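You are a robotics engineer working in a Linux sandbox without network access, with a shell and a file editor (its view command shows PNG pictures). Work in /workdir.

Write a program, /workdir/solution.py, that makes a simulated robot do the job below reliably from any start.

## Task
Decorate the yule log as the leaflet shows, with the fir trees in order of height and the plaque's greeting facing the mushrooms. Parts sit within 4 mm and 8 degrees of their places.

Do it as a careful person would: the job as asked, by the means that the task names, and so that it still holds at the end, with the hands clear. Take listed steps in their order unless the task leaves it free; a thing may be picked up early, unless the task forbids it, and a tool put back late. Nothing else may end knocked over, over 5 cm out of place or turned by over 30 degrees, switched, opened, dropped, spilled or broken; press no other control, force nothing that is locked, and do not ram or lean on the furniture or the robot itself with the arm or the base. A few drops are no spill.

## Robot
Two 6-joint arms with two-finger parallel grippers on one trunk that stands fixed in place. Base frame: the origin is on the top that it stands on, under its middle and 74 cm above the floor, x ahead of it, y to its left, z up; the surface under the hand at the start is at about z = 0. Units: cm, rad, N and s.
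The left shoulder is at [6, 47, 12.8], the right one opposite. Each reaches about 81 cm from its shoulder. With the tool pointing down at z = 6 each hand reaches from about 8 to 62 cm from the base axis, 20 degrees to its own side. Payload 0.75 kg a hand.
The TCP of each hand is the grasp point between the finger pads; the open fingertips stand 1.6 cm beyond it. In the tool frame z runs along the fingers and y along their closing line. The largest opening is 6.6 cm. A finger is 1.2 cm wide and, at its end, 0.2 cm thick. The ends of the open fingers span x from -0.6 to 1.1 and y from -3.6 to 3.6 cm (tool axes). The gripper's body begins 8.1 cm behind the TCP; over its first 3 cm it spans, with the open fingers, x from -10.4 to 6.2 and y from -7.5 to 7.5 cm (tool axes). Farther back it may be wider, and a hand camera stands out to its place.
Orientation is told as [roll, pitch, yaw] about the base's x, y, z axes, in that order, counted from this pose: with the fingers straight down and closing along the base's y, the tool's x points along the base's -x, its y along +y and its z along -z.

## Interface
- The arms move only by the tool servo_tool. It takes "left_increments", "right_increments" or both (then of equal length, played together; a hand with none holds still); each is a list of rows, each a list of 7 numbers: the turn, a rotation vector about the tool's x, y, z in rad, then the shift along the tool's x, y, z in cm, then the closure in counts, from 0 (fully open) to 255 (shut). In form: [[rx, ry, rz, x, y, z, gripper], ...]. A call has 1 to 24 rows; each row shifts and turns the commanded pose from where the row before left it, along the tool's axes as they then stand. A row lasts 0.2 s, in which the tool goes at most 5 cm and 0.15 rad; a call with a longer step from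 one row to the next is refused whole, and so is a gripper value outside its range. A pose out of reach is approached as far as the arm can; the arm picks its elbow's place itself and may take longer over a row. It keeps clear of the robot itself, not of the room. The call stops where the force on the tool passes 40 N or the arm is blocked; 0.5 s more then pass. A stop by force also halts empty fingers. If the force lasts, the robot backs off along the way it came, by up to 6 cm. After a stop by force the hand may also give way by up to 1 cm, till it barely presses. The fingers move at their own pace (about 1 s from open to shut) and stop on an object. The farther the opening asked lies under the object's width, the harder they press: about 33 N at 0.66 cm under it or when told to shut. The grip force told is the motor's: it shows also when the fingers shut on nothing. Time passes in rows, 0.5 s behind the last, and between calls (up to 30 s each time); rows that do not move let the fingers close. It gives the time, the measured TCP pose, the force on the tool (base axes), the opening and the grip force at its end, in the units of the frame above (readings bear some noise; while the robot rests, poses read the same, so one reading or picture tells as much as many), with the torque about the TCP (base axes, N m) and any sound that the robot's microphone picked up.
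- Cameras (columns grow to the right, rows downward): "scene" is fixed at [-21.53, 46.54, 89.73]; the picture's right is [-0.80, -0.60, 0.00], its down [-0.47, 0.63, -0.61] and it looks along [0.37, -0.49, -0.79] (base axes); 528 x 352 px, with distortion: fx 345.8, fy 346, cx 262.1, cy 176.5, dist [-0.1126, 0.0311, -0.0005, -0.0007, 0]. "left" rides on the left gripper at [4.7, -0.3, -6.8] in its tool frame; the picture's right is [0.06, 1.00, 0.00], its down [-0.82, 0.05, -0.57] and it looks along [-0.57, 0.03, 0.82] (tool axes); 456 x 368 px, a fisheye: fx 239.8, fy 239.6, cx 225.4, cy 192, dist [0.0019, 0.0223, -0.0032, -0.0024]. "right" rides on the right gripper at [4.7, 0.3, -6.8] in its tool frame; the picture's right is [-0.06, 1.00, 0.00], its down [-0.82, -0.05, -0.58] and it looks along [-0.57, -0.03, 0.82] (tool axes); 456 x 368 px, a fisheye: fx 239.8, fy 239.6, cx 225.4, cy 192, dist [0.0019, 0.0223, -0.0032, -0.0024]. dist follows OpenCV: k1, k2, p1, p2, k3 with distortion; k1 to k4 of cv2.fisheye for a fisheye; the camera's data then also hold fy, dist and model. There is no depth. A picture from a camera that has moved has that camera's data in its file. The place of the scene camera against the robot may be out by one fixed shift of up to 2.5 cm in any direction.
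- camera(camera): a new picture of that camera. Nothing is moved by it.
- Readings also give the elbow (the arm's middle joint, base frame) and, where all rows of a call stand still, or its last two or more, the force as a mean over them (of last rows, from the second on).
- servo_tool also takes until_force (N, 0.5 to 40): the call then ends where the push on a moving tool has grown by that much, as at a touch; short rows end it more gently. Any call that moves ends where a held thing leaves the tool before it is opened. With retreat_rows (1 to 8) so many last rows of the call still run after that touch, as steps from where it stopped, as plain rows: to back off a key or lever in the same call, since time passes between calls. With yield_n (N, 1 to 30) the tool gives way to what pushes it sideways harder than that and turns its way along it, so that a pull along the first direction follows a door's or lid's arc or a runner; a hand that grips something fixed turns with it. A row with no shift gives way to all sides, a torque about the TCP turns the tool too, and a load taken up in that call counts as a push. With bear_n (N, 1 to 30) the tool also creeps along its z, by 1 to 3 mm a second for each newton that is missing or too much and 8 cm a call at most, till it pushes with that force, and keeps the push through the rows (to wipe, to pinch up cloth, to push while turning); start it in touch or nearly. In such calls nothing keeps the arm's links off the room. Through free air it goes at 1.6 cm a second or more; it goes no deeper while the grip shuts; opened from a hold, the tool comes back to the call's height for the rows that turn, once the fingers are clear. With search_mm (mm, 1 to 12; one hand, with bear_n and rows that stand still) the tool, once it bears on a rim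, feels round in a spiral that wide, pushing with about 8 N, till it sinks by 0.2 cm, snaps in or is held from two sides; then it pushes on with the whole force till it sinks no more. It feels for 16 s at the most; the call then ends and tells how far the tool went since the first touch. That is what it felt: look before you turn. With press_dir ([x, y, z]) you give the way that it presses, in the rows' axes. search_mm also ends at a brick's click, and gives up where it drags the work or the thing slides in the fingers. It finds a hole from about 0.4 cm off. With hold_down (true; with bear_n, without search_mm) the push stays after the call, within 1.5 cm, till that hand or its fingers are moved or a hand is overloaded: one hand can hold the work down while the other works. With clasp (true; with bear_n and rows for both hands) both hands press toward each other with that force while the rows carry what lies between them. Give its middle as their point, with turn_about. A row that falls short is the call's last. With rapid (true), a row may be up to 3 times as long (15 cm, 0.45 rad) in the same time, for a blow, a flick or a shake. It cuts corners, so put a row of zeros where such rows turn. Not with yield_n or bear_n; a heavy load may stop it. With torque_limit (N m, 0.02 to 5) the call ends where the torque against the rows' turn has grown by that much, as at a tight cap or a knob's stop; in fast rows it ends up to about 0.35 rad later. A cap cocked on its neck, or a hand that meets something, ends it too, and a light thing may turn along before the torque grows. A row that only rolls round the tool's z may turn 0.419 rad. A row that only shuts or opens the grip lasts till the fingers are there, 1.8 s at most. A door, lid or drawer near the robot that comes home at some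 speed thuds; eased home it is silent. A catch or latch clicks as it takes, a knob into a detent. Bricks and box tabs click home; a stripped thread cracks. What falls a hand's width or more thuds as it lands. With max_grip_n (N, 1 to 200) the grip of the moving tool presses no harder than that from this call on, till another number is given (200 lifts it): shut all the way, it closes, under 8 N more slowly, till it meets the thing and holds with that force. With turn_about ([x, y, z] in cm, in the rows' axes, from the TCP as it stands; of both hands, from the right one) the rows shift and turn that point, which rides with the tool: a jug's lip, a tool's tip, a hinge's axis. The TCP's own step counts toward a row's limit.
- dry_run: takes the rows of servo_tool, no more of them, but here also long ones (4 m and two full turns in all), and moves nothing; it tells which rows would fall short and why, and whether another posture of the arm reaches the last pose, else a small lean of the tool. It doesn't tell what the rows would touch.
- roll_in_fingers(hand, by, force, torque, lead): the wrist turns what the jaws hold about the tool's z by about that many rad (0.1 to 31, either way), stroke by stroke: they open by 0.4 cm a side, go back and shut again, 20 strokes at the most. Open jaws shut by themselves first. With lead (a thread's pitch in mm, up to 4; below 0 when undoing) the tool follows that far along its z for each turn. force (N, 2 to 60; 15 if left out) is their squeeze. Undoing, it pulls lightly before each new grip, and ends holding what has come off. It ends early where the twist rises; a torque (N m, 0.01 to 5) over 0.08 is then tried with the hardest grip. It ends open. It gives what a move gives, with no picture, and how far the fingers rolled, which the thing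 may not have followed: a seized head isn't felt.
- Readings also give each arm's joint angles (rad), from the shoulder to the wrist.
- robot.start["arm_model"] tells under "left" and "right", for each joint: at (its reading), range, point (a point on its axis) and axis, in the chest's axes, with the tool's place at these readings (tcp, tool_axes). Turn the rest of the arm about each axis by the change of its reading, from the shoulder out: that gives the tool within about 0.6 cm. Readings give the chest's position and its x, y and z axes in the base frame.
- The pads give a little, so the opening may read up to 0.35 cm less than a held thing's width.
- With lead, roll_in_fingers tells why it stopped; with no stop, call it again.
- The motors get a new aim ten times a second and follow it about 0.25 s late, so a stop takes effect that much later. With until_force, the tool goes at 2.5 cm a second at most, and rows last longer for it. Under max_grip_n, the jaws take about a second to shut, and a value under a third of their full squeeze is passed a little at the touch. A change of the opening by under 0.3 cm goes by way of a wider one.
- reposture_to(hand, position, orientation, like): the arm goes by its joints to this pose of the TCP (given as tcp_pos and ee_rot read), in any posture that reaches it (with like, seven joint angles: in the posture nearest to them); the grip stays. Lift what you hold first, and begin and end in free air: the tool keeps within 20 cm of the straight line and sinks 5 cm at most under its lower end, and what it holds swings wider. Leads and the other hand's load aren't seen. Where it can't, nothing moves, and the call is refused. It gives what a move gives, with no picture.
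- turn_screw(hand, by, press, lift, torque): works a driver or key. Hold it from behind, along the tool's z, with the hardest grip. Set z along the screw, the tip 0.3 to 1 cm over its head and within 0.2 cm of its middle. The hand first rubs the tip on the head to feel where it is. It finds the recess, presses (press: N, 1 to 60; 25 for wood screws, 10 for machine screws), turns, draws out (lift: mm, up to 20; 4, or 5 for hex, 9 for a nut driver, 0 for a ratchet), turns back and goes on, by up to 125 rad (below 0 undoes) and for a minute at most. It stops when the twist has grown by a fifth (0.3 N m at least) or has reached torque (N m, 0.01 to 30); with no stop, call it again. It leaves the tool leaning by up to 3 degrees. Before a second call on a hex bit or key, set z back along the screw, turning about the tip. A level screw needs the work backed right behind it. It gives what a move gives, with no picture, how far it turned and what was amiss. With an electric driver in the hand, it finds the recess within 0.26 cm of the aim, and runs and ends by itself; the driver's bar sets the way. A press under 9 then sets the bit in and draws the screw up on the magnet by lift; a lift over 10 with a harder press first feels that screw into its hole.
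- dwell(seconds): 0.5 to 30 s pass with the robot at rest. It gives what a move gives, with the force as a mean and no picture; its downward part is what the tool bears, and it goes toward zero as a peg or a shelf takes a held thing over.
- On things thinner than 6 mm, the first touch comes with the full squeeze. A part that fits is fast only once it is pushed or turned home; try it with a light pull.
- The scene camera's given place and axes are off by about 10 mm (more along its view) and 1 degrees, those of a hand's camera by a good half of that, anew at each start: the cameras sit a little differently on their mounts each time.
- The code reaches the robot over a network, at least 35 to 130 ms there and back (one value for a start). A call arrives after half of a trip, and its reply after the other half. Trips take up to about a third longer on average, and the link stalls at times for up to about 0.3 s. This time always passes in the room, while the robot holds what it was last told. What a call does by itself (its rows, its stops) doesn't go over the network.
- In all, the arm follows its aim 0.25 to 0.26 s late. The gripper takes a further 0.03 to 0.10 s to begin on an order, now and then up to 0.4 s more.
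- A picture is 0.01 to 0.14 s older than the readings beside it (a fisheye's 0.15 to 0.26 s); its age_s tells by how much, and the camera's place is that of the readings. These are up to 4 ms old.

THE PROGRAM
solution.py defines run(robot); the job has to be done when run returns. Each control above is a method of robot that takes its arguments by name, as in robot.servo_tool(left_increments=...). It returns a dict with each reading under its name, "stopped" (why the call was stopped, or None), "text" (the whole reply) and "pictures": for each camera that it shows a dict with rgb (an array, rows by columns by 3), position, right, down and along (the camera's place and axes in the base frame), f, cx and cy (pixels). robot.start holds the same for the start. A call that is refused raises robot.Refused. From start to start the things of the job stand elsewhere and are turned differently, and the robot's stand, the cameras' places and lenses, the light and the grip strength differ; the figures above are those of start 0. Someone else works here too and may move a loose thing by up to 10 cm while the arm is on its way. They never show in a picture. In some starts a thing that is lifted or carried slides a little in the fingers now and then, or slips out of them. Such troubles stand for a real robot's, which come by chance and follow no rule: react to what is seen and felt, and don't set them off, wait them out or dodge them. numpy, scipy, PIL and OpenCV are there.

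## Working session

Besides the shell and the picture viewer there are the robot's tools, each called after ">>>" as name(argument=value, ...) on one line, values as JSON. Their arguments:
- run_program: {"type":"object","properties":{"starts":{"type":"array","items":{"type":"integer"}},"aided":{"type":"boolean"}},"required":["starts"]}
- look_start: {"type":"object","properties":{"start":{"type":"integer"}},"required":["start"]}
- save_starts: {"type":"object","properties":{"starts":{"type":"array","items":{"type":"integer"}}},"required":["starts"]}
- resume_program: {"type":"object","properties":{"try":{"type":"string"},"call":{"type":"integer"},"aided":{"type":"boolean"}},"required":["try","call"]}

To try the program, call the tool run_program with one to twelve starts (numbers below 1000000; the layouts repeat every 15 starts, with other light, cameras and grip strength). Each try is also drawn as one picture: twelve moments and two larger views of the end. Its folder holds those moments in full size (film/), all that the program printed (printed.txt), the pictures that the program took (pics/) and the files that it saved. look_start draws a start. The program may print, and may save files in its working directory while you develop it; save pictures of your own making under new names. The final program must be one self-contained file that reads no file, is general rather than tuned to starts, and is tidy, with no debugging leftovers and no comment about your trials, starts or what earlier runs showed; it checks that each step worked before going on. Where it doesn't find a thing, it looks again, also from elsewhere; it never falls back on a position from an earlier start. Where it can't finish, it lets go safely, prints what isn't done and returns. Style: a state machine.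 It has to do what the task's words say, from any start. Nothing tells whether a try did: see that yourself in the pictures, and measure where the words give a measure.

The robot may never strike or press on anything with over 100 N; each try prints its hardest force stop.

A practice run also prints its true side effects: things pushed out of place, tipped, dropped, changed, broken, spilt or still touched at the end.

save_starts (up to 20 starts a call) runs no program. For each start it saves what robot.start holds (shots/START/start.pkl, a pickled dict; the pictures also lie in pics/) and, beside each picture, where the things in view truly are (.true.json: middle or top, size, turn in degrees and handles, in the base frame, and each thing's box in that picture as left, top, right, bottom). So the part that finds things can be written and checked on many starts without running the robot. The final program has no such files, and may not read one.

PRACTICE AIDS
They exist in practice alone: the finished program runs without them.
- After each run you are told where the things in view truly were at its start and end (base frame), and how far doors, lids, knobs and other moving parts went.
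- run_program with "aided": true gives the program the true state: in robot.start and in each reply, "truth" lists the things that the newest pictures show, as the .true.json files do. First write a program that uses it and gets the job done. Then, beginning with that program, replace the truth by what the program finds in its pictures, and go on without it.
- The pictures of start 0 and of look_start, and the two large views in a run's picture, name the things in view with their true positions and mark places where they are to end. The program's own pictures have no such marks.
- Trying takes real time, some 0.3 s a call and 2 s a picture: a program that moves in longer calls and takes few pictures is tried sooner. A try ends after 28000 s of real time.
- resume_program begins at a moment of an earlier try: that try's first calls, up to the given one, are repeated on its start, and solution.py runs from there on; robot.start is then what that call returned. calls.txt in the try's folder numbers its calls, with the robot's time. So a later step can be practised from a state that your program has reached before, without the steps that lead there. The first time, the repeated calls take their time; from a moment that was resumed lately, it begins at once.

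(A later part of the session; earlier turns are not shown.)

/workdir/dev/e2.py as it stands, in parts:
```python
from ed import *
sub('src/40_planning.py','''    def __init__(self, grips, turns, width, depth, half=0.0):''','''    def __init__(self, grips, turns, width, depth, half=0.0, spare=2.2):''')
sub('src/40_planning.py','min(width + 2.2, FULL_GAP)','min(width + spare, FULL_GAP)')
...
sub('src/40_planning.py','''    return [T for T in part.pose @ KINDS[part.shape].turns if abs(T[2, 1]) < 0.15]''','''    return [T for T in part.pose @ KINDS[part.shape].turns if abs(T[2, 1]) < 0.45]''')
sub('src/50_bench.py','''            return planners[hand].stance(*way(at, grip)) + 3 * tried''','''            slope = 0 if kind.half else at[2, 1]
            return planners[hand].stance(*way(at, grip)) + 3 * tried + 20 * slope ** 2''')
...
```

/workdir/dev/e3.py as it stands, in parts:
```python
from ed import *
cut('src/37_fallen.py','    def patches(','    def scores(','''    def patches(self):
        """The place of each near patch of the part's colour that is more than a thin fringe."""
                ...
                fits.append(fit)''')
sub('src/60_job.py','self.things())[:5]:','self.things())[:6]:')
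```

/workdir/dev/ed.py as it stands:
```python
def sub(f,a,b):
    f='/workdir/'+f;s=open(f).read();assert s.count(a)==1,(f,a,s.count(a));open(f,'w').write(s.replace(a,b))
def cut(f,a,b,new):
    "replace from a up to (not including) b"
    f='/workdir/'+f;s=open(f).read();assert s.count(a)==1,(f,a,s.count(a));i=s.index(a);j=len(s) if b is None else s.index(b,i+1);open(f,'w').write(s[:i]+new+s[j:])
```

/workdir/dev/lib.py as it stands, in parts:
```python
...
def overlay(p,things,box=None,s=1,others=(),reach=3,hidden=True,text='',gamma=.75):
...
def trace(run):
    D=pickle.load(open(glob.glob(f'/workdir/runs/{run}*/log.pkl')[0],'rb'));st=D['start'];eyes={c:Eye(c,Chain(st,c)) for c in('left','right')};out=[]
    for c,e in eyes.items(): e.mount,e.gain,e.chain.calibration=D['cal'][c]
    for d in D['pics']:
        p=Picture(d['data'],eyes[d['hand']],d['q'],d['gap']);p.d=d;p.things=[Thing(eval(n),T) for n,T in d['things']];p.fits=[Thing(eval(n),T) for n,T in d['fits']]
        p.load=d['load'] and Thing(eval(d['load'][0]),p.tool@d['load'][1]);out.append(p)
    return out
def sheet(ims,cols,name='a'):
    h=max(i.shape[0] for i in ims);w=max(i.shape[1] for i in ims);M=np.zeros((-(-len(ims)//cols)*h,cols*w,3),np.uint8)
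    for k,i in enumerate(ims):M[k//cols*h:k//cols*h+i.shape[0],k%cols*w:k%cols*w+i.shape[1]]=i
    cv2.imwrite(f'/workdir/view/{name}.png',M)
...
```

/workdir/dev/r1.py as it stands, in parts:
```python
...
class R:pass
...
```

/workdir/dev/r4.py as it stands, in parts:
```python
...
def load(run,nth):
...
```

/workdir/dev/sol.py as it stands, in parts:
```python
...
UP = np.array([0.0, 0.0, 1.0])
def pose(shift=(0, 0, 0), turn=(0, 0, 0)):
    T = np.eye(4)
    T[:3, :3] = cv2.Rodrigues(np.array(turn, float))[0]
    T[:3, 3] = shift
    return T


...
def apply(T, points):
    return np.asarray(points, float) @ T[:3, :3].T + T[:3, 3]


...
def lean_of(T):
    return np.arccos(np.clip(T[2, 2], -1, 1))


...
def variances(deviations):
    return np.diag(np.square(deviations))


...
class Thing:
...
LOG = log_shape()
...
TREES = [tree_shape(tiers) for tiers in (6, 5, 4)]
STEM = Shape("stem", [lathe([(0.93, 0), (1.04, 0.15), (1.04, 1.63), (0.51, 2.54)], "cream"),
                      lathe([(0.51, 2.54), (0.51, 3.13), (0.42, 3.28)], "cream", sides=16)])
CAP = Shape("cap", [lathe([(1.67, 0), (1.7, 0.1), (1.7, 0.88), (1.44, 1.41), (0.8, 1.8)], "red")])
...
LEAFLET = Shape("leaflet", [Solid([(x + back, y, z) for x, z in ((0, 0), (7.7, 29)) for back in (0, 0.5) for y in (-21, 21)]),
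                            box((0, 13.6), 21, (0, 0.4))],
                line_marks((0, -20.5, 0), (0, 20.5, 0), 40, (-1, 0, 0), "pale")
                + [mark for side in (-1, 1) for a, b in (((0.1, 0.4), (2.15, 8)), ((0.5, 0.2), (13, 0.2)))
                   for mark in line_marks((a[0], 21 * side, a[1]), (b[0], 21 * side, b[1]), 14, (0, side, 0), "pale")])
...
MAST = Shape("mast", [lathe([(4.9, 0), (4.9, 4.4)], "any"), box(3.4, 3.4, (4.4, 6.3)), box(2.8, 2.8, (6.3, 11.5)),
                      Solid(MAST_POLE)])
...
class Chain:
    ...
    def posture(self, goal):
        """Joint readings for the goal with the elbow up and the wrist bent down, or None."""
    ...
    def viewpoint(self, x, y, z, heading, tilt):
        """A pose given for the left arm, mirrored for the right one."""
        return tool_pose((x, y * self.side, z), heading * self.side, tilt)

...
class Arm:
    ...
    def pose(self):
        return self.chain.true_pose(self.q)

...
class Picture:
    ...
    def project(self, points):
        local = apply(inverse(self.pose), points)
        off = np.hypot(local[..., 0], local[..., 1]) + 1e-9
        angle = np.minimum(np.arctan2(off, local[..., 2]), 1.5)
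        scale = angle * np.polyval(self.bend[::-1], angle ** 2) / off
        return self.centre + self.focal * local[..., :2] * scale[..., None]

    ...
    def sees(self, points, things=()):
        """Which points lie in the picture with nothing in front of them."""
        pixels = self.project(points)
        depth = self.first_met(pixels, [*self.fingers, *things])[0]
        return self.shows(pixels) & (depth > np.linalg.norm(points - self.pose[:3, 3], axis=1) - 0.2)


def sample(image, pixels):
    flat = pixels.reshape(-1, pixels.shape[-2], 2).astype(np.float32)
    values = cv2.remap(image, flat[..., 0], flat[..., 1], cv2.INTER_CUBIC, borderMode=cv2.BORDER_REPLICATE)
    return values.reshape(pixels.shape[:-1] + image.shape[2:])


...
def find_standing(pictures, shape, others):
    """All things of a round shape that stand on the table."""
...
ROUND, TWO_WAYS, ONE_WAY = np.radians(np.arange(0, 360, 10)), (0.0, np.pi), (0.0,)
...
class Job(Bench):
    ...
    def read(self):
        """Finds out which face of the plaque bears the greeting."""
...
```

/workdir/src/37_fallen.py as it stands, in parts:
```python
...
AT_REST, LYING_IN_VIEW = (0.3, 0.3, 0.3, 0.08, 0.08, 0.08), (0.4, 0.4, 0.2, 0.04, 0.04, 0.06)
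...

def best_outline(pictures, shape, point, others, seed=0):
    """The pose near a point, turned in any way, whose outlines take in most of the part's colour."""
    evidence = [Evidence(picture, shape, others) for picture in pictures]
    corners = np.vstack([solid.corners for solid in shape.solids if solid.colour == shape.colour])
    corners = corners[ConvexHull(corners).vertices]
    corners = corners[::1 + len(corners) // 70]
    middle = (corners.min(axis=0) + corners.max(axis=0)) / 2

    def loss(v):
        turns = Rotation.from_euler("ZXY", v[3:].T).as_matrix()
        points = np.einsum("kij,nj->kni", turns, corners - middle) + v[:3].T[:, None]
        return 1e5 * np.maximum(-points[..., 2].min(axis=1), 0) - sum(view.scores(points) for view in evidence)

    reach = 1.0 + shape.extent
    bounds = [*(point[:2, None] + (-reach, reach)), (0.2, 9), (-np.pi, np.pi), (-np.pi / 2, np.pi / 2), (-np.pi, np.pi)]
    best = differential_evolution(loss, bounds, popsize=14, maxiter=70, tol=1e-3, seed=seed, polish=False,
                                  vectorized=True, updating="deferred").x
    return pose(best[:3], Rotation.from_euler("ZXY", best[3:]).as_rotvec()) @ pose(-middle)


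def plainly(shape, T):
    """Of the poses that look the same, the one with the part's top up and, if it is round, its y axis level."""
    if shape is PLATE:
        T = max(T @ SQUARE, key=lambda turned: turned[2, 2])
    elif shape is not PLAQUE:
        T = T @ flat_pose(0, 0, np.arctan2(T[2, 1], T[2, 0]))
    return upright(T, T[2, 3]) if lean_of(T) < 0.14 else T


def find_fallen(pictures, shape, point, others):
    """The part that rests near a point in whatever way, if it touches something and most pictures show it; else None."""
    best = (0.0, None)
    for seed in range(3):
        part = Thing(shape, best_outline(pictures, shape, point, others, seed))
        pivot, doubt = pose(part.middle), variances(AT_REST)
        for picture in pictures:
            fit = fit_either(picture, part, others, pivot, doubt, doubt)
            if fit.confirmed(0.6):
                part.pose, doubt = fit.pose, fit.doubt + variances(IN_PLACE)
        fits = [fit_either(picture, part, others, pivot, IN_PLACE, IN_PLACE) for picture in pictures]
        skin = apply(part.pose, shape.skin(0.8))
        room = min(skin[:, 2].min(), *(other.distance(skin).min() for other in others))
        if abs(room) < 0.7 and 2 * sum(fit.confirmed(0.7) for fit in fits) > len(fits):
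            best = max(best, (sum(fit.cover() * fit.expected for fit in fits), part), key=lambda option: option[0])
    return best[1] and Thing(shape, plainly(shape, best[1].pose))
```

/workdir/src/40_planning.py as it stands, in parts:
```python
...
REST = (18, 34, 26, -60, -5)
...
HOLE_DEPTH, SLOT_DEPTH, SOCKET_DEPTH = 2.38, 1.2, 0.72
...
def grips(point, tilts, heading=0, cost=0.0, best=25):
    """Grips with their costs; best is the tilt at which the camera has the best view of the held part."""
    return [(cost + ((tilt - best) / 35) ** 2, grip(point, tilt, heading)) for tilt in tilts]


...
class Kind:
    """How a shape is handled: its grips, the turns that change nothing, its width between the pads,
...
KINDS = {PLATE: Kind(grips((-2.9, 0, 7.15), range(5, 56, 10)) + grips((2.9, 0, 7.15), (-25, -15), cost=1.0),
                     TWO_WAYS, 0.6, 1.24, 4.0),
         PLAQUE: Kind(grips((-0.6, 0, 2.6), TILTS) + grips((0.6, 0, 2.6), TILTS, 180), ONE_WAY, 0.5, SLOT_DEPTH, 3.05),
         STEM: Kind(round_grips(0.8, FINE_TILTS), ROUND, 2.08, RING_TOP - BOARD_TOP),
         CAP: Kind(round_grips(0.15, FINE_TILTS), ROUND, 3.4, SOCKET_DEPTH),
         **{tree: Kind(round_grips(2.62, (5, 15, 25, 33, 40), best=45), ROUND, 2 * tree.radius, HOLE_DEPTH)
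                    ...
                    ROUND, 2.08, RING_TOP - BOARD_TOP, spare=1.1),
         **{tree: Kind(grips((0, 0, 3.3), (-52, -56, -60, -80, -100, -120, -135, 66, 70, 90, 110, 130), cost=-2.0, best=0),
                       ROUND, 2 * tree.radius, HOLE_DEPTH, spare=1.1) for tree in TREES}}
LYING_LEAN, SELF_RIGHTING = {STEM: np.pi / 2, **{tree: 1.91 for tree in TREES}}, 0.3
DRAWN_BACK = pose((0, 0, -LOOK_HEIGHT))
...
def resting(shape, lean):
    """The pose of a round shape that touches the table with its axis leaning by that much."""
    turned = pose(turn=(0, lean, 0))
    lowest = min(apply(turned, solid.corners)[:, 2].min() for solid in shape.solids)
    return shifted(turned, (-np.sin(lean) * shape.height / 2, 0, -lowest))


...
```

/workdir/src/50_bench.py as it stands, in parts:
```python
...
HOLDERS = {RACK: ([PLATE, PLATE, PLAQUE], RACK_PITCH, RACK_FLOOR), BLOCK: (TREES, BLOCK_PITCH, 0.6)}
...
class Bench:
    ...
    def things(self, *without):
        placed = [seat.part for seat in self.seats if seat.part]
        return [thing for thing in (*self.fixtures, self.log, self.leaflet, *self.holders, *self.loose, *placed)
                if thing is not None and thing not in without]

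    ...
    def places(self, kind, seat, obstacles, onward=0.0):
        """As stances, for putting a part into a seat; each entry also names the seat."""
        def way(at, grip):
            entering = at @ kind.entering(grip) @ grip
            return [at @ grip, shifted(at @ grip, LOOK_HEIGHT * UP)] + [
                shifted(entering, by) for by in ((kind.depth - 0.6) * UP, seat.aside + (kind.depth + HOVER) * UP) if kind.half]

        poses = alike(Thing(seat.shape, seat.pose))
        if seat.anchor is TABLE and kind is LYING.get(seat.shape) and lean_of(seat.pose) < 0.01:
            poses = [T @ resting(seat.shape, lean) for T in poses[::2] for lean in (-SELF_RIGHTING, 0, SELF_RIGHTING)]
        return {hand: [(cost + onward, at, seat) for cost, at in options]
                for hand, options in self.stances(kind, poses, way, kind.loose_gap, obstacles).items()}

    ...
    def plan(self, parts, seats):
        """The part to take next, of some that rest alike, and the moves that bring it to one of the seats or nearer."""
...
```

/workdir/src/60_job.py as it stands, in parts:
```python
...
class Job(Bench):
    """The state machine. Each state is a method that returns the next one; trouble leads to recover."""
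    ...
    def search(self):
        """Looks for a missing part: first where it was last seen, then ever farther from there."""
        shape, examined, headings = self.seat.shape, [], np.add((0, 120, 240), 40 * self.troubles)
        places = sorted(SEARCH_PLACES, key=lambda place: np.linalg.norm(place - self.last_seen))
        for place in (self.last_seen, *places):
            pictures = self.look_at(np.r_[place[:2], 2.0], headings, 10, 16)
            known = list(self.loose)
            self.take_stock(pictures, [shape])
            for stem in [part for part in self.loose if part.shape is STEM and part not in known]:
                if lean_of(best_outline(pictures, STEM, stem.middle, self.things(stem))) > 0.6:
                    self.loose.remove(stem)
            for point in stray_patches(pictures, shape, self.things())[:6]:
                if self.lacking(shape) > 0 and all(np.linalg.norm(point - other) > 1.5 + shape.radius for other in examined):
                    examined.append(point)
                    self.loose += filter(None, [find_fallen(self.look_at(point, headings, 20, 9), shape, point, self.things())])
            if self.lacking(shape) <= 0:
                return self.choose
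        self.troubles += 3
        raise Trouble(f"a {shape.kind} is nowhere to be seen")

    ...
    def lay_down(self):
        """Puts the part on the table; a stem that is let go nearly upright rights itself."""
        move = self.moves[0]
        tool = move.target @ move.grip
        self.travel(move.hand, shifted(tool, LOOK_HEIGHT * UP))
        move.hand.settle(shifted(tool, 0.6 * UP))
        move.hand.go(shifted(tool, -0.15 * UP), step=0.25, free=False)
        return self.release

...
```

```bash
cd /workdir; cat dev/d6.py; cat dev/r4.py; cat dev/res.py; cat dev/ed.py; sed -n 1,60p dev/lib.py
```

```text
from lib import *
ims=[]
for a in sys.argv[2:]:
    run,ns=a.split(':');P=trace(run)
    for n in map(int,ns.split(',')):
        p=P[n];ims.append(cv2.resize(overlay(p,p.fits[-1:] if sys.argv[1]=='f' else [],text=f'{run[-1]}/{n}',others=p.things),None,fx=.75,fy=.75,interpolation=cv2.INTER_AREA))
sheet(ims,4)
from r1 import *
import re
def load(run,nth):
    D=pickle.load(open(f'/workdir/runs/{run}/log.pkl','rb'));P=trace(run)
    lines=[l for l in open(f'/workdir/runs/{run}/trace.txt') if l.startswith('FOUND') and 'None truth' not in l]
    ns=eval(re.match(r'FOUND (\[.*?\])',lines[nth]).group(1));pt=np.array(re.search(r'\] \[(.*?)\]',lines[nth]).group(1).split(),float)
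    r=R();r.start=D['start'];j=Job(r)
    for h in j.hands:h.eye.mount,h.eye.gain,h.chain.calibration=D['cal'][h.name];h.q=h.chain.posture(h.chain.viewpoint(*REST))
    T=P[ns[-1]].things
    j.log.pose=[t for t in T if t.shape is LOG][0].pose;j.leaflet=[t for t in T if t.shape is LEAFLET][0];j.holders=[t for t in T if t.shape in HOLDERS];j.mast.pose=[t for t in T if t.shape is MAST][0].pose
    j.loose=[t for t in T if t.shape in KINDS and t.pose[2,3]>-10]
    part=find_fallen([P[n] for n in ns],PLATE,pt,T);j.loose.append(part)
    return j,part
if __name__=='__main__':
  for a in sys.argv[1:]:
    run,n=a.split(':');j,part=load(run,int(n));ob=j.things(part);print(a,part.middle,round(np.degrees(lean_of(part.pose))))
    pickle.dump((j.log.pose,part.pose),open('/tmp/x.pkl','wb'))
    for at in part.pose@SQUARE:
        if at[2,2]<-.1: continue
        out=[]
        for _,g in KINDS[PLATE].grips:
            best=(-99,'')
            for h in j.hands:
                pl=Planner(h.chain,ob,2.8);above,_,around,closing=way_to(part,at,g);w=(9,'')
                for tag,T in (('A',around),('C',closing),('U',above),('L',shifted(closing,2.5*UP))):
                    q=h.chain.posture(T)
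                    if q is None or q[2]<.45 or not h.chain.allows(q,.12): w=min(w,(-9,tag+'reach'));continue
                    r=pl.room(q,pl.allowance);w=min(w,(r.min(),tag+(['zone','table']+[o.shape.kind for o in ob])[r.argmin()]))
                best=max(best,w)
            out.append(f'{best[1]}{best[0]:.1f}')
        print(' top',apply(at,(0,0,8)).round(1),'slope',at[2,0].round(2),*out)
import pickle
np.set_printoptions(precision=2,suppress=True,linewidth=200)
def resumed(robot,run,n):
    D=pickle.load(open(f'/workdir/runs/{run}/log.pkl','rb'));now=robot.start;P=D['pics'][n]
    class Fake:
        start=D['start']
        def __getattr__(s,k): return getattr(robot,k)
    job=Job(Fake())
    for h in job.hands:
        h.eye.mount,h.eye.gain,h.chain.calibration=D['cal'][h.name]
        h.q,h.gap=(P['q'],P['gap']) if h.name==P['hand'] else P['other']
        h.aim=P['aim'] if h.name==P['hand'] else h.q.copy()
        h.closure=int(round(255*np.clip(1-h.gap/FULL_GAP,0,1)))
        st=[m[4] for m in D['moves'] if m[0]==h.name]; h.friction.state=st[-1].copy(); h.friction.doubt*=.2
    things=[Thing(eval(s),T) for s,T in P['things']]
    return D,P,job,things
def tell(robot,h,tag,near):
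    r=robot.camera(camera='scene');ts=[x for x in r['truth'] if 'plate' in x['name']]
    if not ts or min(np.linalg.norm(np.array(x['centre'])-near) for x in ts)>4.5:
        r=robot.camera(camera=h.name);ts=[x for x in r['truth'] if 'plate' in x['name']]
    t=min(ts,key=lambda x:np.linalg.norm(np.array(x['centre'])-near))
    print(tag,h.pose[:3,3],h.gap,t['centre'],t['yaw'],t['tilt'],t['foot_top_z'])
def sub(f,a,b):
    f='/workdir/'+f;s=open(f).read();assert s.count(a)==1,(f,a,s.count(a));open(f,'w').write(s.replace(a,b))
def cut(f,a,b,new):
    "replace from a up to (not including) b"
    f='/workdir/'+f;s=open(f).read();assert s.count(a)==1,(f,a,s.count(a));i=s.index(a);j=len(s) if b is None else s.index(b,i+1);open(f,'w').write(s[:i]+new+s[j:])
import pickle,warnings,sys,time;sys.path.insert(0,'/workdir/dev')
from sol import *
import sol
from geo import grid
np.set_printoptions(precision=2,suppress=True,linewidth=170)
def overlay(p,things,box=None,s=1,others=(),reach=3,hidden=True,text='',gamma=.75):
    if box is None: box=(0,0,456,368)
    if len(box)==3:
        c=p.project(np.array(box[0]));box=(int(np.clip(c[0]-box[1],0,456-2*box[1])),int(np.clip(c[1]-box[2],0,368-2*box[2])),box[1],box[2]);box=(box[0],box[1],box[0]+2*box[2],box[1]+2*box[3])
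    im=np.clip(255*(np.clip(p.raw*p.eye.gain/255,0,1))**gamma,0,255).astype(np.uint8)
    im=cv2.resize(np.ascontiguousarray(im[box[1]:box[3],box[0]:box[2],::-1]),None,fx=s,fy=s,interpolation=cv2.INTER_CUBIC)
    for t in things:
        e=Edges(p,t,[o for o in list(things)+list(others) if o is not t],hidden=hidden);d,f=e.measure(reach)
        for u,dd,ff in zip(e.pixels,d,f):
            cv2.circle(im,tuple(np.round(((u-box[:2]+.5)*s-.5)*16).astype(int).tolist()),int(16*(.6 if s<2 else 1.1)),(255,255,0) if ff and abs(dd)<1.3 else (0,140,255) if ff else (255,0,255),-1,cv2.LINE_AA,4)
    cv2.putText(im,text,(2,11),0,.4,(0,255,255))
    return im
def survey(s,run='007'):
    st,L=pickle.load(open(f'/workdir/runs/{run}_start{s}/log.pkl','rb'))
    eyes={c:Eye(c,Chain(st,c)) for c in('left','right')};P={c:[] for c in eyes};truth={}
    for t,c,r,l in L:
        p=Picture(r['pictures'][c],eyes[c],l['q'],l['gap']);p.tag=t;p.truth=r['truth'];P[c].append(p)
        for x in r['truth']: truth[(x['name'],tuple(x['centre']))]=x
    return eyes,P,list(truth.values())
from scipy.spatial import cKDTree
def allpts(shape,eye,sp):
    P=[s.outline(eye,sp)[0] for s in shape.solids if s.colour]
    if shape.marks:P.append(shape.marks[0].astype(float))
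    return np.vstack(P)
def bundle(build,G,keys,views,reaches=(3,3,2,2,2),prior=.5):
    """views: dicts p,pose(prior),spread,others; x=twist"""
    for v in views: v.setdefault('x',np.zeros(6))
    for h in reaches:
        sh=build(G);alt=[build({**G,k:G[k]+2e-3}) for k in keys];nk=len(keys);A=np.eye(nk)/prior**2;b=np.zeros(nk);rs=[]
        for v in views:
            p=v['p'];mv=lambda x:v['pose']@from_twist(x);T=mv(v['x']);e=Edges(p,Thing(sh,T),v.get('others',()),spacing=3.);d,f=e.measure(h)
            if f.sum()<8: v['K']=None;continue
            X,n,r=e.points[f].astype(float),e.normals[f],-d[f];eye=apply(inverse(T),p.pose[:3,3]);u=e.pixels[f];J=[]
            for a in alt:
                Y=allpts(a,eye,3/p.focal[0]);dd,i=cKDTree(Y).query(X);J.append(np.where(dd<.03,((p.project(apply(T,Y[i]))-u)*n).sum(1)/2e-3,0))
            J=np.array(J).T;K=np.array([((p.project(apply(mv(v['x']+1e-5*a),X))-u)*n).sum(1)/1e-5 for a in np.eye(6)]).T
            w=1/(1+(r/max(h/4,.5))**2);S=1/np.square(v['spread']);H=np.linalg.inv(K.T@(K*w[:,None])+np.diag(S));B=J.T@(K*w[:,None]);g=-K.T@(w*r)-S*v['x']
            A+=J.T@(J*w[:,None])-B@H@B.T;b+=-J.T@(w*r)-B@H@g;v['K']=(H,B,g);rs.append(r)
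        x=np.linalg.solve(A,b)
        for k,dx in zip(keys,x):G[k]+=dx
        for v in views:
            if v['K']: H,B,g=v['K'];v['x']=v['x']+H@(g-B.T@x)
    sd=np.sqrt(np.diag(np.linalg.inv(A)))
    print('med',round(np.median(abs(np.concatenate(rs))),3),' '.join(f'{k}={G[k]:.3f}({s:.3f})' for k,s in zip(keys,sd)))
def calibrated(s):
    eyes,P,tr=survey(s);C=pickle.load(open('/workdir/dev/cal.pkl','rb'))[s]
    for c,e in eyes.items():
        e.mount,e.gain,e.chain.calibration=C[c]
        for p in P[c]:p.refresh()
    return eyes,P,tr,C['log']
def true_things(tr):
    out=[]
    for x in tr:
        n=x['name'];c=x['centre'];y=np.radians(x['yaw']);z=x['foot_top_z'][0]
        sh={'chocolate end plate':PLATE,'greeting plaque':PLAQUE,'tall fir tree':TREES[0],'medium fir tree':TREES[1],'small fir tree':TREES[2],'mushroom stem':STEM,'mushroom cap':CAP,'yule log':LOG,'tree block':BLOCK,'chocolate rack':RACK,'yule log leaflet':LEAFLET}[n]
```

```bash
cd /workdir/dev; grep -nE "^(FALL cap|== search|== fetch|FOUND)|pic .*(tilt 1[0-9][0-9])" ../runs/038_start6/trace.txt | awk -F: '$1>0' | grep -A12 "FALL cap row 11" | cut -c1-170; grep -n "def trace" -A14 lib.py; grep -n "def sheet" -A8 lib.py
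```

```text
956:FALL cap row 11 at [  4.38 -19.09   5.56] gap 0.02
965:== search middle cap cpu 328 t 1370.8
980:== fetch right cap cpu 340 t 1393.8
982:  pic 126 right tcp [  0.55 -23.54   6.42] gap 5.64 believed [  0.28 -23.84   0.9 ] truth cap [-0.2, -23.7, 0.9] yaw 98.0 tilt 180
990:  pic 127 right tcp [ -0.03 -23.42   3.69] gap 5.64 believed [ -0.12 -23.57   1.27] truth cap [-0.2, -23.7, 0.9] yaw 98.0 tilt 180
997:  pic 128 right tcp [  0.08 -23.43   2.3 ] gap 3.3 believed [  0.06 -23.43   1.37] truth cap [-0.2, -23.5, 0.9] yaw 98.0 tilt 180
1005:  pic 129 right tcp [11.55 -5.92  7.77] gap 3.3 believed [11.68 -5.91  6.82] truth cap [11.2, -5.9, 6.3] yaw -51.0 tilt 180 onlog [-5.3 -8.6  6.3]
1015:  pic 130 right tcp [11.64 -5.82  6.66] gap 3.3 believed [11.79 -5.82  5.7 ] truth cap [11.3, -5.8, 5.2] yaw -51.0 tilt 179 onlog [-5.2 -8.5  5.2]
1032:  pic 131 right tcp [11.62 -5.87  6.54] gap 3.3 believed [11.77 -5.88  5.58] truth cap [11.2, -5.8, 5.1] yaw -51.0 tilt 179 onlog [-5.3 -8.5  5.1]
1049:  pic 132 right tcp [11.58 -5.85  6.48] gap 3.3 believed [11.72 -5.86  5.52] truth cap [11.2, -5.8, 5.1] yaw -51.0 tilt 179 onlog [-5.3 -8.5  5.1]
1066:  pic 133 right tcp [11.58 -5.78  6.61] gap 3.3 believed [11.72 -5.79  5.66] truth cap [11.2, -5.7, 5.2] yaw -51.0 tilt 179 onlog [-5.3 -8.5  5.2]
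1083:  pic 134 right tcp [11.59 -5.79  6.47] gap 3.3 believed [11.73 -5.8   5.52] truth cap [11.2, -5.7, 5.1] yaw -51.0 tilt 179 onlog [-5.3 -8.5  5.1]
1100:  pic 135 right tcp [11.57 -5.82  6.46] gap 3.3 believed [11.72 -5.83  5.5 ] truth cap [11.2, -5.8, 5.0] yaw -51.0 tilt 179 onlog [-5.3 -8.6  5. ]
86:def trace(run):
87-    D=pickle.load(open(glob.glob(f'/workdir/runs/{run}*/log.pkl')[0],'rb'));st=D['start'];eyes={c:Eye(c,Chain(st,c)) for c in('left','right')};out=[]
88-    for c,e in eyes.items(): e.mount,e.gain,e.chain.calibration=D['cal'][c]
89-    for d in D['pics']:
90-        p=Picture(d['data'],eyes[d['hand']],d['q'],d['gap']);p.d=d;p.things=[Thing(eval(n),T) for n,T in d['things']];p.fits=[Thing(eval(n),T) for n,T in d['fits']]
91-        p.load=d['load'] and Thing(eval(d['load'][0]),p.tool@d['load'][1]);out.append(p)
92-    return out
93-def sheet(ims,cols,name='a'):
94-    h=max(i.shape[0] for i in ims);w=max(i.shape[1] for i in ims);M=np.zeros((-(-len(ims)//cols)*h,cols*w,3),np.uint8)
95-    for k,i in enumerate(ims):M[k//cols*h:k//cols*h+i.shape[0],k%cols*w:k%cols*w+i.shape[1]]=i
96-    cv2.imwrite(f'/workdir/view/{name}.png',M)
97-def boxwire(im,p,T,solid,box,s,col=(0,255,0)):
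98-    c=apply(T,solid.corners)
99-    for a,b in solid.ends:
100-        u=(p.project(np.linspace(c[a],c[b],12))-box[:2]+.5)*s-.5
93:def sheet(ims,cols,name='a'):
94-    h=max(i.shape[0] for i in ims);w=max(i.shape[1] for i in ims);M=np.zeros((-(-len(ims)//cols)*h,cols*w,3),np.uint8)
95-    for k,i in enumerate(ims):M[k//cols*h:k//cols*h+i.shape[0],k%cols*w:k%cols*w+i.shape[1]]=i
96-    cv2.imwrite(f'/workdir/view/{name}.png',M)
97-def boxwire(im,p,T,solid,box,s,col=(0,255,0)):
98-    c=apply(T,solid.corners)
99-    for a,b in solid.ends:
100-        u=(p.project(np.linspace(c[a],c[b],12))-box[:2]+.5)*s-.5
101-        cv2.polylines(im,[np.round(u*16).astype(np.int32)],False,col,1,cv2.LINE_AA,4)
```

```bash
cd /workdir/dev; cat > c1.py <<'E'
from lib import *
ims=[]
for run,ns in (('038_start6',(123,124,125,126,127)),('038_start2',(111,112,113,126,127)),('038_start6',(111,112,113,114,115))):
    P=trace(run)
    for n in ns:
        p=P[n];caps=[x for x in p.d['truth'] if 'cap' in x['name']]
        odd=[x for x in caps if x['tilt']>5] or caps
        if not odd: ims.append(np.zeros((240,240,3),np.uint8));continue
        x=odd[0];b=x['box'];c=np.array([(b[0]+b[2])/2,(b[1]+b[3])/2]).astype(int);x0,y0=np.clip(c-40,0,(456-80,368-80))
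        ims.append(overlay(p,[],(x0,y0,x0+80,y0+80),3,text=f"{n} {p.d['state']} tilt {x['tilt']}"))
sheet(ims,5)
E
python c1.py
```

```text
Traceback (most recent call last):
  File "/workdir/dev/c1.py", line 9, in <module>
    x=odd[0];b=x['box'];c=np.array([(b[0]+b[2])/2,(b[1]+b[3])/2]).astype(int);x0,y0=np.clip(c-40,0,(456-80,368-80))
               ~^^^^^^^
KeyError: 'box'
```

View /workdir/view/a.png

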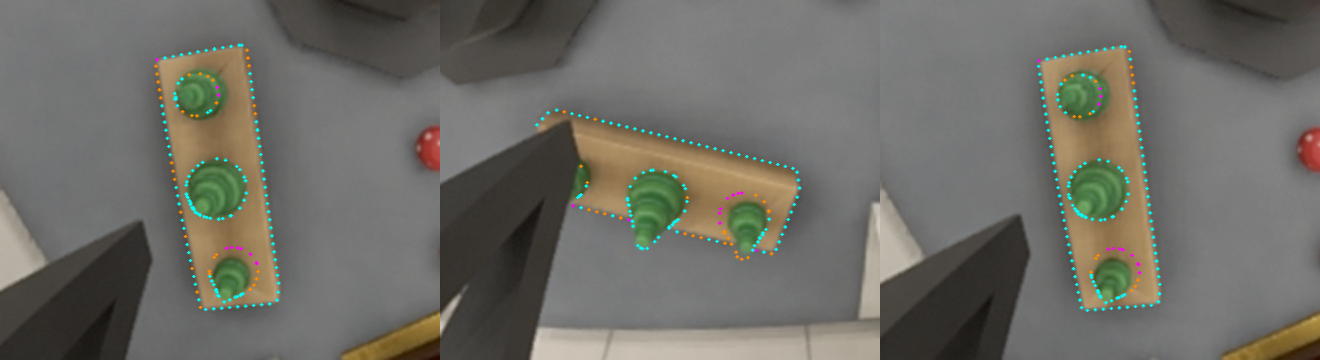

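```bash
cd /workdir/dev; sed -i "s/x=odd\[0\];b=x\['box'\];c=np.array(\[(b\[0\]+b\[2\])\/2,(b\[1\]+b\[3\])\/2\]).astype(int)/x=odd[0];c=p.project(np.array(x['centre'],float)-(run[-1]=='2')*np.array([1,.3,0])).astype(int)/" c1.py; python c1.py
```

```text
(no output)
```

View /workdir/view/a.png

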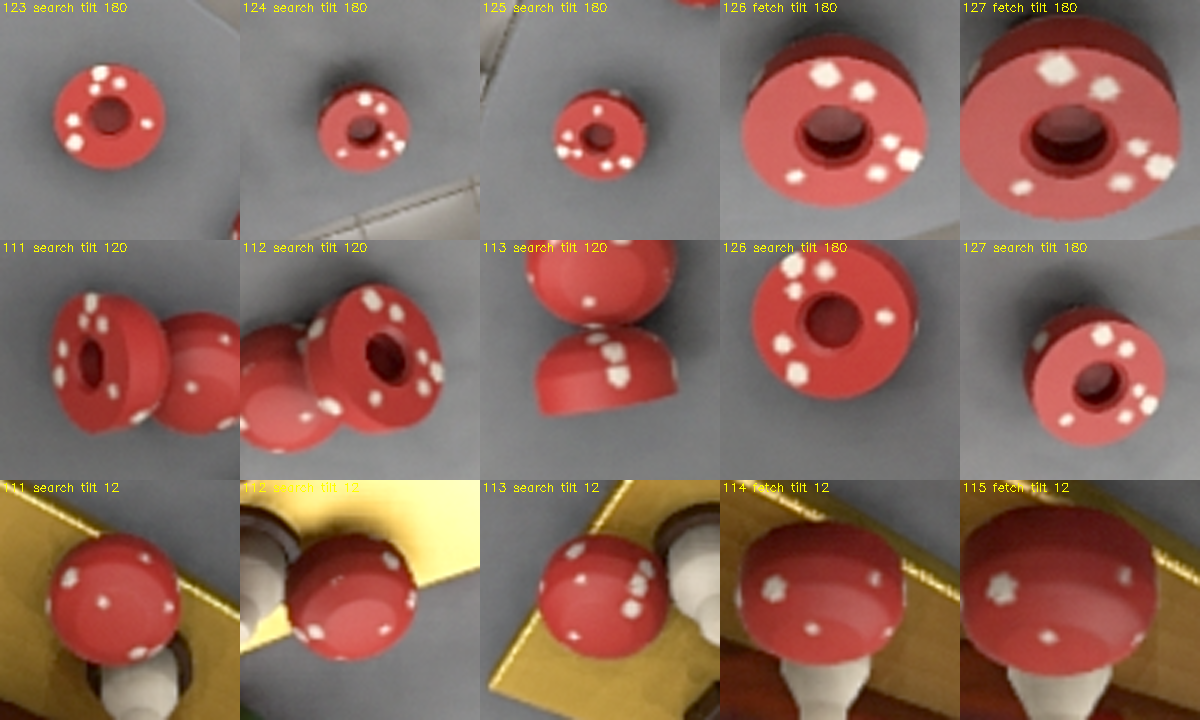

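```bash
cd /workdir/dev; cat > c2.py <<'E'
from lib import *
import glob
def socket(picture, cap, others):
    ways=np.c_[np.cos(ROUND),np.sin(ROUND),0*ROUND][::3]
    top=apply(cap.pose,(0,0,CAP.height))
    if not picture.sees(top[None],others)[0]: return None
    spots=top+np.vstack([0*UP,*(r*ways for r in (0.25,0.5))])
    red=[np.median(sample(picture.rgb[...,0],picture.project(spots[:,None]+r*ways)),axis=1) for r in (0.3,0.9)]
    return (red[0]/red[1]).min()
res={0:[],180:[]}
for run in sorted(glob.glob('../runs/038_*')+glob.glob('../runs/037_start6[3-7]')):
    P=trace(run[8:])
    for n,p in enumerate(P):
        if p.load or not p.d['truth']: continue
        caps=[x for x in p.d['truth'] if 'cap' in x['name'] and x['centre'][2]<2 and (x['tilt']<3 or x['tilt']>170)]
        if not caps or p.d['state'] not in('search','survey'): continue
        others=[t for t in p.things if t.shape is not CAP]
        if p.d['state']=='survey': continue
        for t in find_standing([p],CAP,others):
            x=min(caps,key=lambda x:np.linalg.norm(np.array(x['centre'])-t.middle))
            if np.linalg.norm(np.array(x['centre'])-t.middle)>2.2: continue
            s=socket(p,t,others)
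            if s is not None: res[180*(x['tilt']>90)].append((round(float(s),2),round(np.linalg.norm(p.pose[:3,3]-t.middle)),run[-2:],n))
for k,v in res.items(): print(k,len(v),sorted(v)[:14],sorted(v)[-8:])
E
time python c2.py
```

```text
0 235 [(0.37, 31, '10', 102), (0.8, 26, 't8', 40), (0.82, 34, 't6', 49), (0.96, 19, 't3', 41), (0.96, 22, 't8', 24), (0.96, 25, 't2', 50), (0.96, 28, 't8', 120), (0.97, 23, '10', 36), (0.97, 26, 't2', 44), (0.98, 17, 't3', 26), (0.98, 20, 't8', 53), (0.98, 25, 't8', 44), (0.98, 25, 't8', 108), (0.98, 26, 't2', 41)] [(1.1, 38, 't2', 86), (1.1, 49, 't2', 83), (1.11, 37, 't2', 86), (1.11, 38, 't2', 25), (1.11, 48, 't9', 65), (1.11, 50, 't9', 95), (1.13, 48, 't9', 98), (1.15, 35, 't9', 101)]
180 19 [(0.41, 25, 't9', 124), (0.41, 28, 't2', 130), (0.43, 25, '10', 142), (0.43, 27, 't9', 125), (0.44, 25, '10', 141), (0.44, 28, 't6', 124), (0.44, 29, 't2', 131), (0.46, 25, '10', 136), (0.46, 27, '10', 113), (0.46, 28, 't6', 125), (0.48, 24, '10', 112), (0.48, 25, '10', 114), (0.49, 25, 't6', 123), (0.49, 25, 't9', 123)] [(0.48, 25, '10', 114), (0.49, 25, 't6', 123), (0.49, 25, 't9', 123), (0.5, 25, '10', 137), (0.52, 25, '10', 135), (0.55, 25, '10', 140), (0.59, 24, 't2', 128), (0.75, 41, 't2', 125)]
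real	0m21.667s
user	0m19.824s
sys	0m1.962s
```

```bash
cd /workdir/dev; cp -r ../src src_before_capflip; python - <<'E'
from ed import *
sub('src/37_fallen.py','''def best_outline(pictures, shape, point, others, seed=0):''','''def shows_socket(pictures, cap, others):
    """Whether a cap lies on its back: its outline is much the same then, but its upper face has the dark socket."""
    ring = np.c_[np.cos(ROUND), np.sin(ROUND), 0 * ROUND][::3]
    face = cap.middle + CAP.height / 2 * UP
    spots = face + np.vstack([0 * UP, 0.25 * ring, 0.5 * ring])[:, None]
    vote = 0
    for picture in (picture for picture in pictures if picture.sees(face[None], others)[0]):
        inner, outer = (np.median(sample(picture.rgb[..., 0], picture.project(spots + r * ring)), axis=1) for r in (0.3, 0.9))
        vote += 1 if np.any(inner < 0.7 * outer) else -1
    return vote > 0


def best_outline(pictures, shape, point, others, seed=0):''')
sub('src/37_fallen.py','''def plainly(shape, T):''','''def has_fallen(pictures, part, others):
    """Whether a part that was taken for standing is in truth a stem on its side or a cap on its back."""
    if part.shape is STEM:
        return lean_of(best_outline(pictures, STEM, part.middle, others)) > 0.6
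    return part.shape is CAP and shows_socket(pictures, part, others)


def plainly(shape, T):''')
sub('src/37_fallen.py','''        pivot, doubt = pose(part.middle), variances(AT_REST)
''','''        if shape is CAP and abs(part.pose[2, 2]) > 0.8 and shows_socket(pictures, part, others) != (part.pose[2, 2] < 0):
            part.pose = part.pose @ pose((0, 0, CAP.height), (0, np.pi, 0))
        pivot, doubt = pose(part.middle), variances(AT_REST)
''')
cut('src/60_job.py','''            for stem in [part for part''','''            for point in stray_patches''','''            self.loose = [part for part in self.loose if part in known or not has_fallen(pictures, part, self.things(part))]
''')
sub('src/40_planning.py','''         **{tree: Kind(grips((0, 0, 3.3)''','''         CAP: Kind(grips((0, 0, 0.55), (-72, -80, -88, 72, 80, 88, -140, -150, 140, 150), cost=-4.0, best=0),
                   ROUND, 3.4, SOCKET_DEPTH, spare=1.4),
         **{tree: Kind(grips((0, 0, 3.3)''')
sub('src/40_planning.py','''LYING_LEAN, SELF_RIGHTING = {STEM: np.pi / 2, **{tree: 1.91 for tree in TREES}}, 0.3''','''LYING_LEAN, SELF_RIGHTING = {STEM: np.pi / 2, CAP: 2.06, **{tree: 1.91 for tree in TREES}}, {STEM: 0.3, CAP: 0.72}''')
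sub('src/50_bench.py','''            poses = [T @ resting(seat.shape, lean) for T in poses[::2] for lean in (-SELF_RIGHTING, 0, SELF_RIGHTING)]''','''            poses = [T @ resting(seat.shape, way * SELF_RIGHTING[seat.shape]) for T in poses[::2] for way in (-1, 0, 1)]''')
sub('src/60_job.py','''a stem that is let go nearly upright rights itself''','''a stem or a cap that is let go nearly upright rights itself''')
E
cd ..; ./build.sh; cd dev; cat r1.py | head -20; cat > c3.py <<'E'
from r1 import *
import re
def setup(run,ns):
    D=pickle.load(open(f'/workdir/runs/{run}/log.pkl','rb'));P=trace(run)
    r=R();r.start=D['start'];j=Job(r)
    for h in j.hands:h.eye.mount,h.eye.gain,h.chain.calibration=D['cal'][h.name];h.q=h.chain.posture(h.chain.viewpoint(*REST))
    T=P[ns[-1]].things
    j.log.pose=[t for t in T if t.shape is LOG][0].pose;j.leaflet=[t for t in T if t.shape is LEAFLET][0];j.holders=[t for t in T if t.shape in HOLDERS];j.mast.pose=[t for t in T if t.shape is MAST][0].pose
    j.loose=[t for t in T if t.shape in KINDS and t.pose[2,3]>-10]
    return j,[P[n] for n in ns],T
for run,ns,pt in (('038_start2',(111,112,113),(10.24,-25.5,1.5)),('038_start2',(126,127,128),(11.27,-15.67,1.5)),('038_start6',(123,124,125),(0,-23.7,1.5)),('038_start6',(111,112,113),(9.43,-7.81,1.5)),('038_start10',(112,113,114),None),('038_start9',(123,124,125),None)):
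    j,P,T=setup(run,ns)
    if pt is None: pt=[x['centre'] for x in P[0].d['truth'] if 'cap' in x['name'] and x['tilt']>90][0]
    part=find_fallen(P,CAP,np.array(pt),T)
    print(run,pt,part and (part.middle,np.degrees(lean_of(part.pose)).round()))
    if not part: continue
    j.loose.append(part)
    for k in range(4):
        t=time.time();_,m=j.plan([part],j.seats[-1:])
        if not m: print('  no plan');break
        for x in m: print('  ',x.hand.name,round(x.cost,1),'tilt from',np.degrees(np.arccos(-(x.source@x.grip)[2,2])).round(),'to',np.degrees(np.arccos(-(x.target@x.grip)[2,2])).round(),'lean',np.degrees(lean_of(x.target)).round(),x.seat and x.seat.pose[:3,3],round(time.time()-t))
        if m[-1].seat in j.seats: break
        part.pose=m[-1].seat.pose
E
python c3.py
```

```text
# feasibility of steep grips at the seats
from lib import *
class R:pass
def bench(s):
    st,T=layout(s);r=R();r.start=st;j=Job(r)
    j.log.pose=[t for t in T if t.shape is LOG][0].pose;j.leaflet=[t for t in T if t.shape is LEAFLET][0];j.holders=[t for t in T if t.shape in HOLDERS];j.loose=[t for t in T if t.shape in KINDS]
    for h in j.hands:h.q=h.chain.posture(h.chain.viewpoint(*REST))
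    return j
def fill(j,n):
    for seat in j.seats[:n]:
        if not seat.part:
            p=next(p for p in j.loose if p.shape is seat.shape);j.loose.remove(p);p.pose=seat.pose;seat.part=p
def hd(T):return round(np.degrees(np.arctan2(T[1,2],T[0,2])))
if __name__=='__main__':
  for s in map(int,sys.argv[1:]):
    j=bench(s)
    for n,tilts,z in ((2,(55,62,70,78,-45,-52,-60,-68),3.2),(3,(55,62,70,78,-45,-52,-60,-68),3.2),(4,(55,62,70,78,-45,-52,-60,-68),3.2),(6,(45,50,55,-35,-40,-45),1.2),(7,(45,50,55,-35,-40,-45),1.2),(8,(45,50,55,-35,-40,-45),1.2)):
        fill(j,n);seat=j.seats[n];k=KINDS[seat.shape];old=k.grips;k.grips=grips((0,0,z),tilts)
        P=j.stances(seat.shape,seat.pose,j.things(),seat)
        for h in j.hands:print(s,seat.name[:9],h.name[0],' '.join(f'{t}:{c:.1f}@{hd(T@g[1])}' for t,g,(c,T) in zip(tilts,k.grips,P[h]) if c<np.inf))
038_start2 (10.24, -25.5, 1.5) (array([ 11.  , -25.38,   1.5 ]), np.float64(120.0))
   right 7.9 tilt from 40.0 to 39.0 lean 41.0 [ 14. -28.   0.] 24
   right 0.9 tilt from 15.0 to 15.0 lean 0.0 [ 10.47 -11.01   3.36] 4
038_start2 (11.27, -15.67, 1.5) (array([ 11.33, -15.81,   1.71]), np.float64(16.0))
  no plan
038_start6 (0, -23.7, 1.5) (array([ -0.04, -23.71,   1.44]), np.float64(168.0))
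   right 23.4 tilt from 28.0 to 22.0 lean 118.0 [  1.39 -24.51   1.93] 85
   right 6.3 tilt from 46.0 to 31.0 lean 41.0 [ 10. -24.   0.] 29
   right 0.9 tilt from 15.0 to 15.0 lean 0.0 [11.74 -5.79  3.36] 4
038_start6 (9.43, -7.81, 1.5) (array([ 9.65, -8.13,  2.01]), np.float64(14.0))
   right 0.6 tilt from 29.0 to 15.0 lean 0.0 [11.98 -5.59  3.36] 4
038_start10 [3.0, -25.5, 0.9] (array([  2.96, -25.74,   1.39]), np.float64(162.0))
   right 23.4 tilt from 22.0 to 22.0 lean 118.0 [  2.75 -24.27   1.93] 76
   right 6.3 tilt from 46.0 to 31.0 lean 41.0 [  2. -24.   0.] 21
   right 0.9 tilt from 15.0 to 15.0 lean 0.0 [ 11.42 -11.07   3.36] 5
038_start9 [13.0, -30.7, 0.9] (array([ 12.67, -30.46,   1.36]), np.float64(163.0))
   right 25.1 tilt from 40.0 to 22.0 lean 118.0 [  2.75 -15.73   1.93] 106
   right 6.2 tilt from 46.0 to 31.0 lean 41.0 [  2. -16.   0.] 28
   left 0.7 tilt from 25.0 to 25.0 lean 0.0 [ 11.63 -10.62   3.36] 4
```

```bash
cd /workdir/dev; cat > c4.py <<'E'
exec(open('c3.py').read().split('for run,ns,pt in')[0])
ring=np.c_[np.cos(ROUND),np.sin(ROUND),0*ROUND][::3]
for run,ns,pt in (('038_start2',(126,127,128),(11.27,-15.67,1.5)),('038_start2',(147,148,149),(11.27,-15.67,1.5)),('038_start6',(123,124,125),(0,-23.7,1.5)),('038_start6',(111,112,113),(9.43,-7.81,1.5)),('038_start10',(112,113,114),(3,-25.5,1)),('038_start9',(123,124,125),(13,-30.7,1))):
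    j,P,T=setup(run,ns)
    for seed in range(3):
        cap=Thing(CAP,best_outline(P,CAP,np.array(pt),T,seed));face=cap.middle+.9*UP;spots=face+np.vstack([0*UP,.25*ring,.5*ring])[:,None]
        print(run,cap.middle,np.degrees(lean_of(cap.pose)).round(),[(bool(p.sees(face[None],T)[0]),round(float(np.divide(*(np.median(sample(p.rgb[...,0],p.project(spots+r*ring)),axis=1) for r in(.3,.9))).min()),2)) for p in P])
E
python c4.py
```

```text
038_start2 [ 11.33 -15.85   1.6 ] 20.0 [(True, 0.98), (True, 0.99), (True, 0.94)]
038_start2 [ 11.35 -15.84   1.56] 13.0 [(True, 0.98), (True, 0.98), (True, 0.94)]
038_start2 [ 11.34 -15.88   1.56] 21.0 [(True, 0.98), (True, 0.99), (True, 0.94)]
038_start2 [ 11.17 -15.65   1.54] 11.0 [(True, 0.93), (True, 0.96), (True, 0.96)]
038_start2 [ 11.17 -15.92   1.44] 13.0 [(True, 0.97), (True, 0.96), (True, 0.99)]
038_start2 [ 11.29 -15.71   1.56] 15.0 [(True, 0.93), (True, 0.98), (True, 0.99)]
038_start6 [  0.1  -23.85   2.1 ] 12.0 [(True, 0.49), (True, 0.42), (True, 0.44)]
038_start6 [  0.07 -23.52   2.03] 30.0 [(True, 0.48), (True, 0.44), (True, 0.44)]
038_start6 [  0.2  -23.76   2.05] 25.0 [(True, 0.48), (True, 0.39), (True, 0.47)]
038_start6 [ 9.61 -8.04  2.22] 15.0 [(True, 1.0), (True, 1.03), (True, 1.0)]
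038_start6 [ 9.91 -8.02  1.95] 19.0 [(True, 1.0), (True, 1.0), (True, 1.01)]
038_start6 [ 9.62 -7.92  1.92] 37.0 [(True, 1.0), (True, 1.01), (True, 0.99)]
038_start10 [  2.86 -25.89   1.42] 152.0 [(True, 0.49), (True, 0.43), (True, 0.47)]
038_start10 [  3.02 -25.66   1.37] 159.0 [(True, 0.5), (True, 0.46), (True, 0.45)]
038_start10 [  2.98 -25.94   2.  ] 18.0 [(True, 0.47), (True, 0.46), (True, 0.48)]
038_start9 [ 12.85 -30.29   1.96] 19.0 [(True, 0.51), (True, 0.42), (True, 0.44)]
038_start9 [ 12.81 -30.54   1.86] 7.0 [(True, 0.5), (True, 0.42), (True, 0.45)]
038_start9 [ 12.88 -30.52   1.94] 9.0 [(True, 0.51), (True, 0.41), (True, 0.45)]
```

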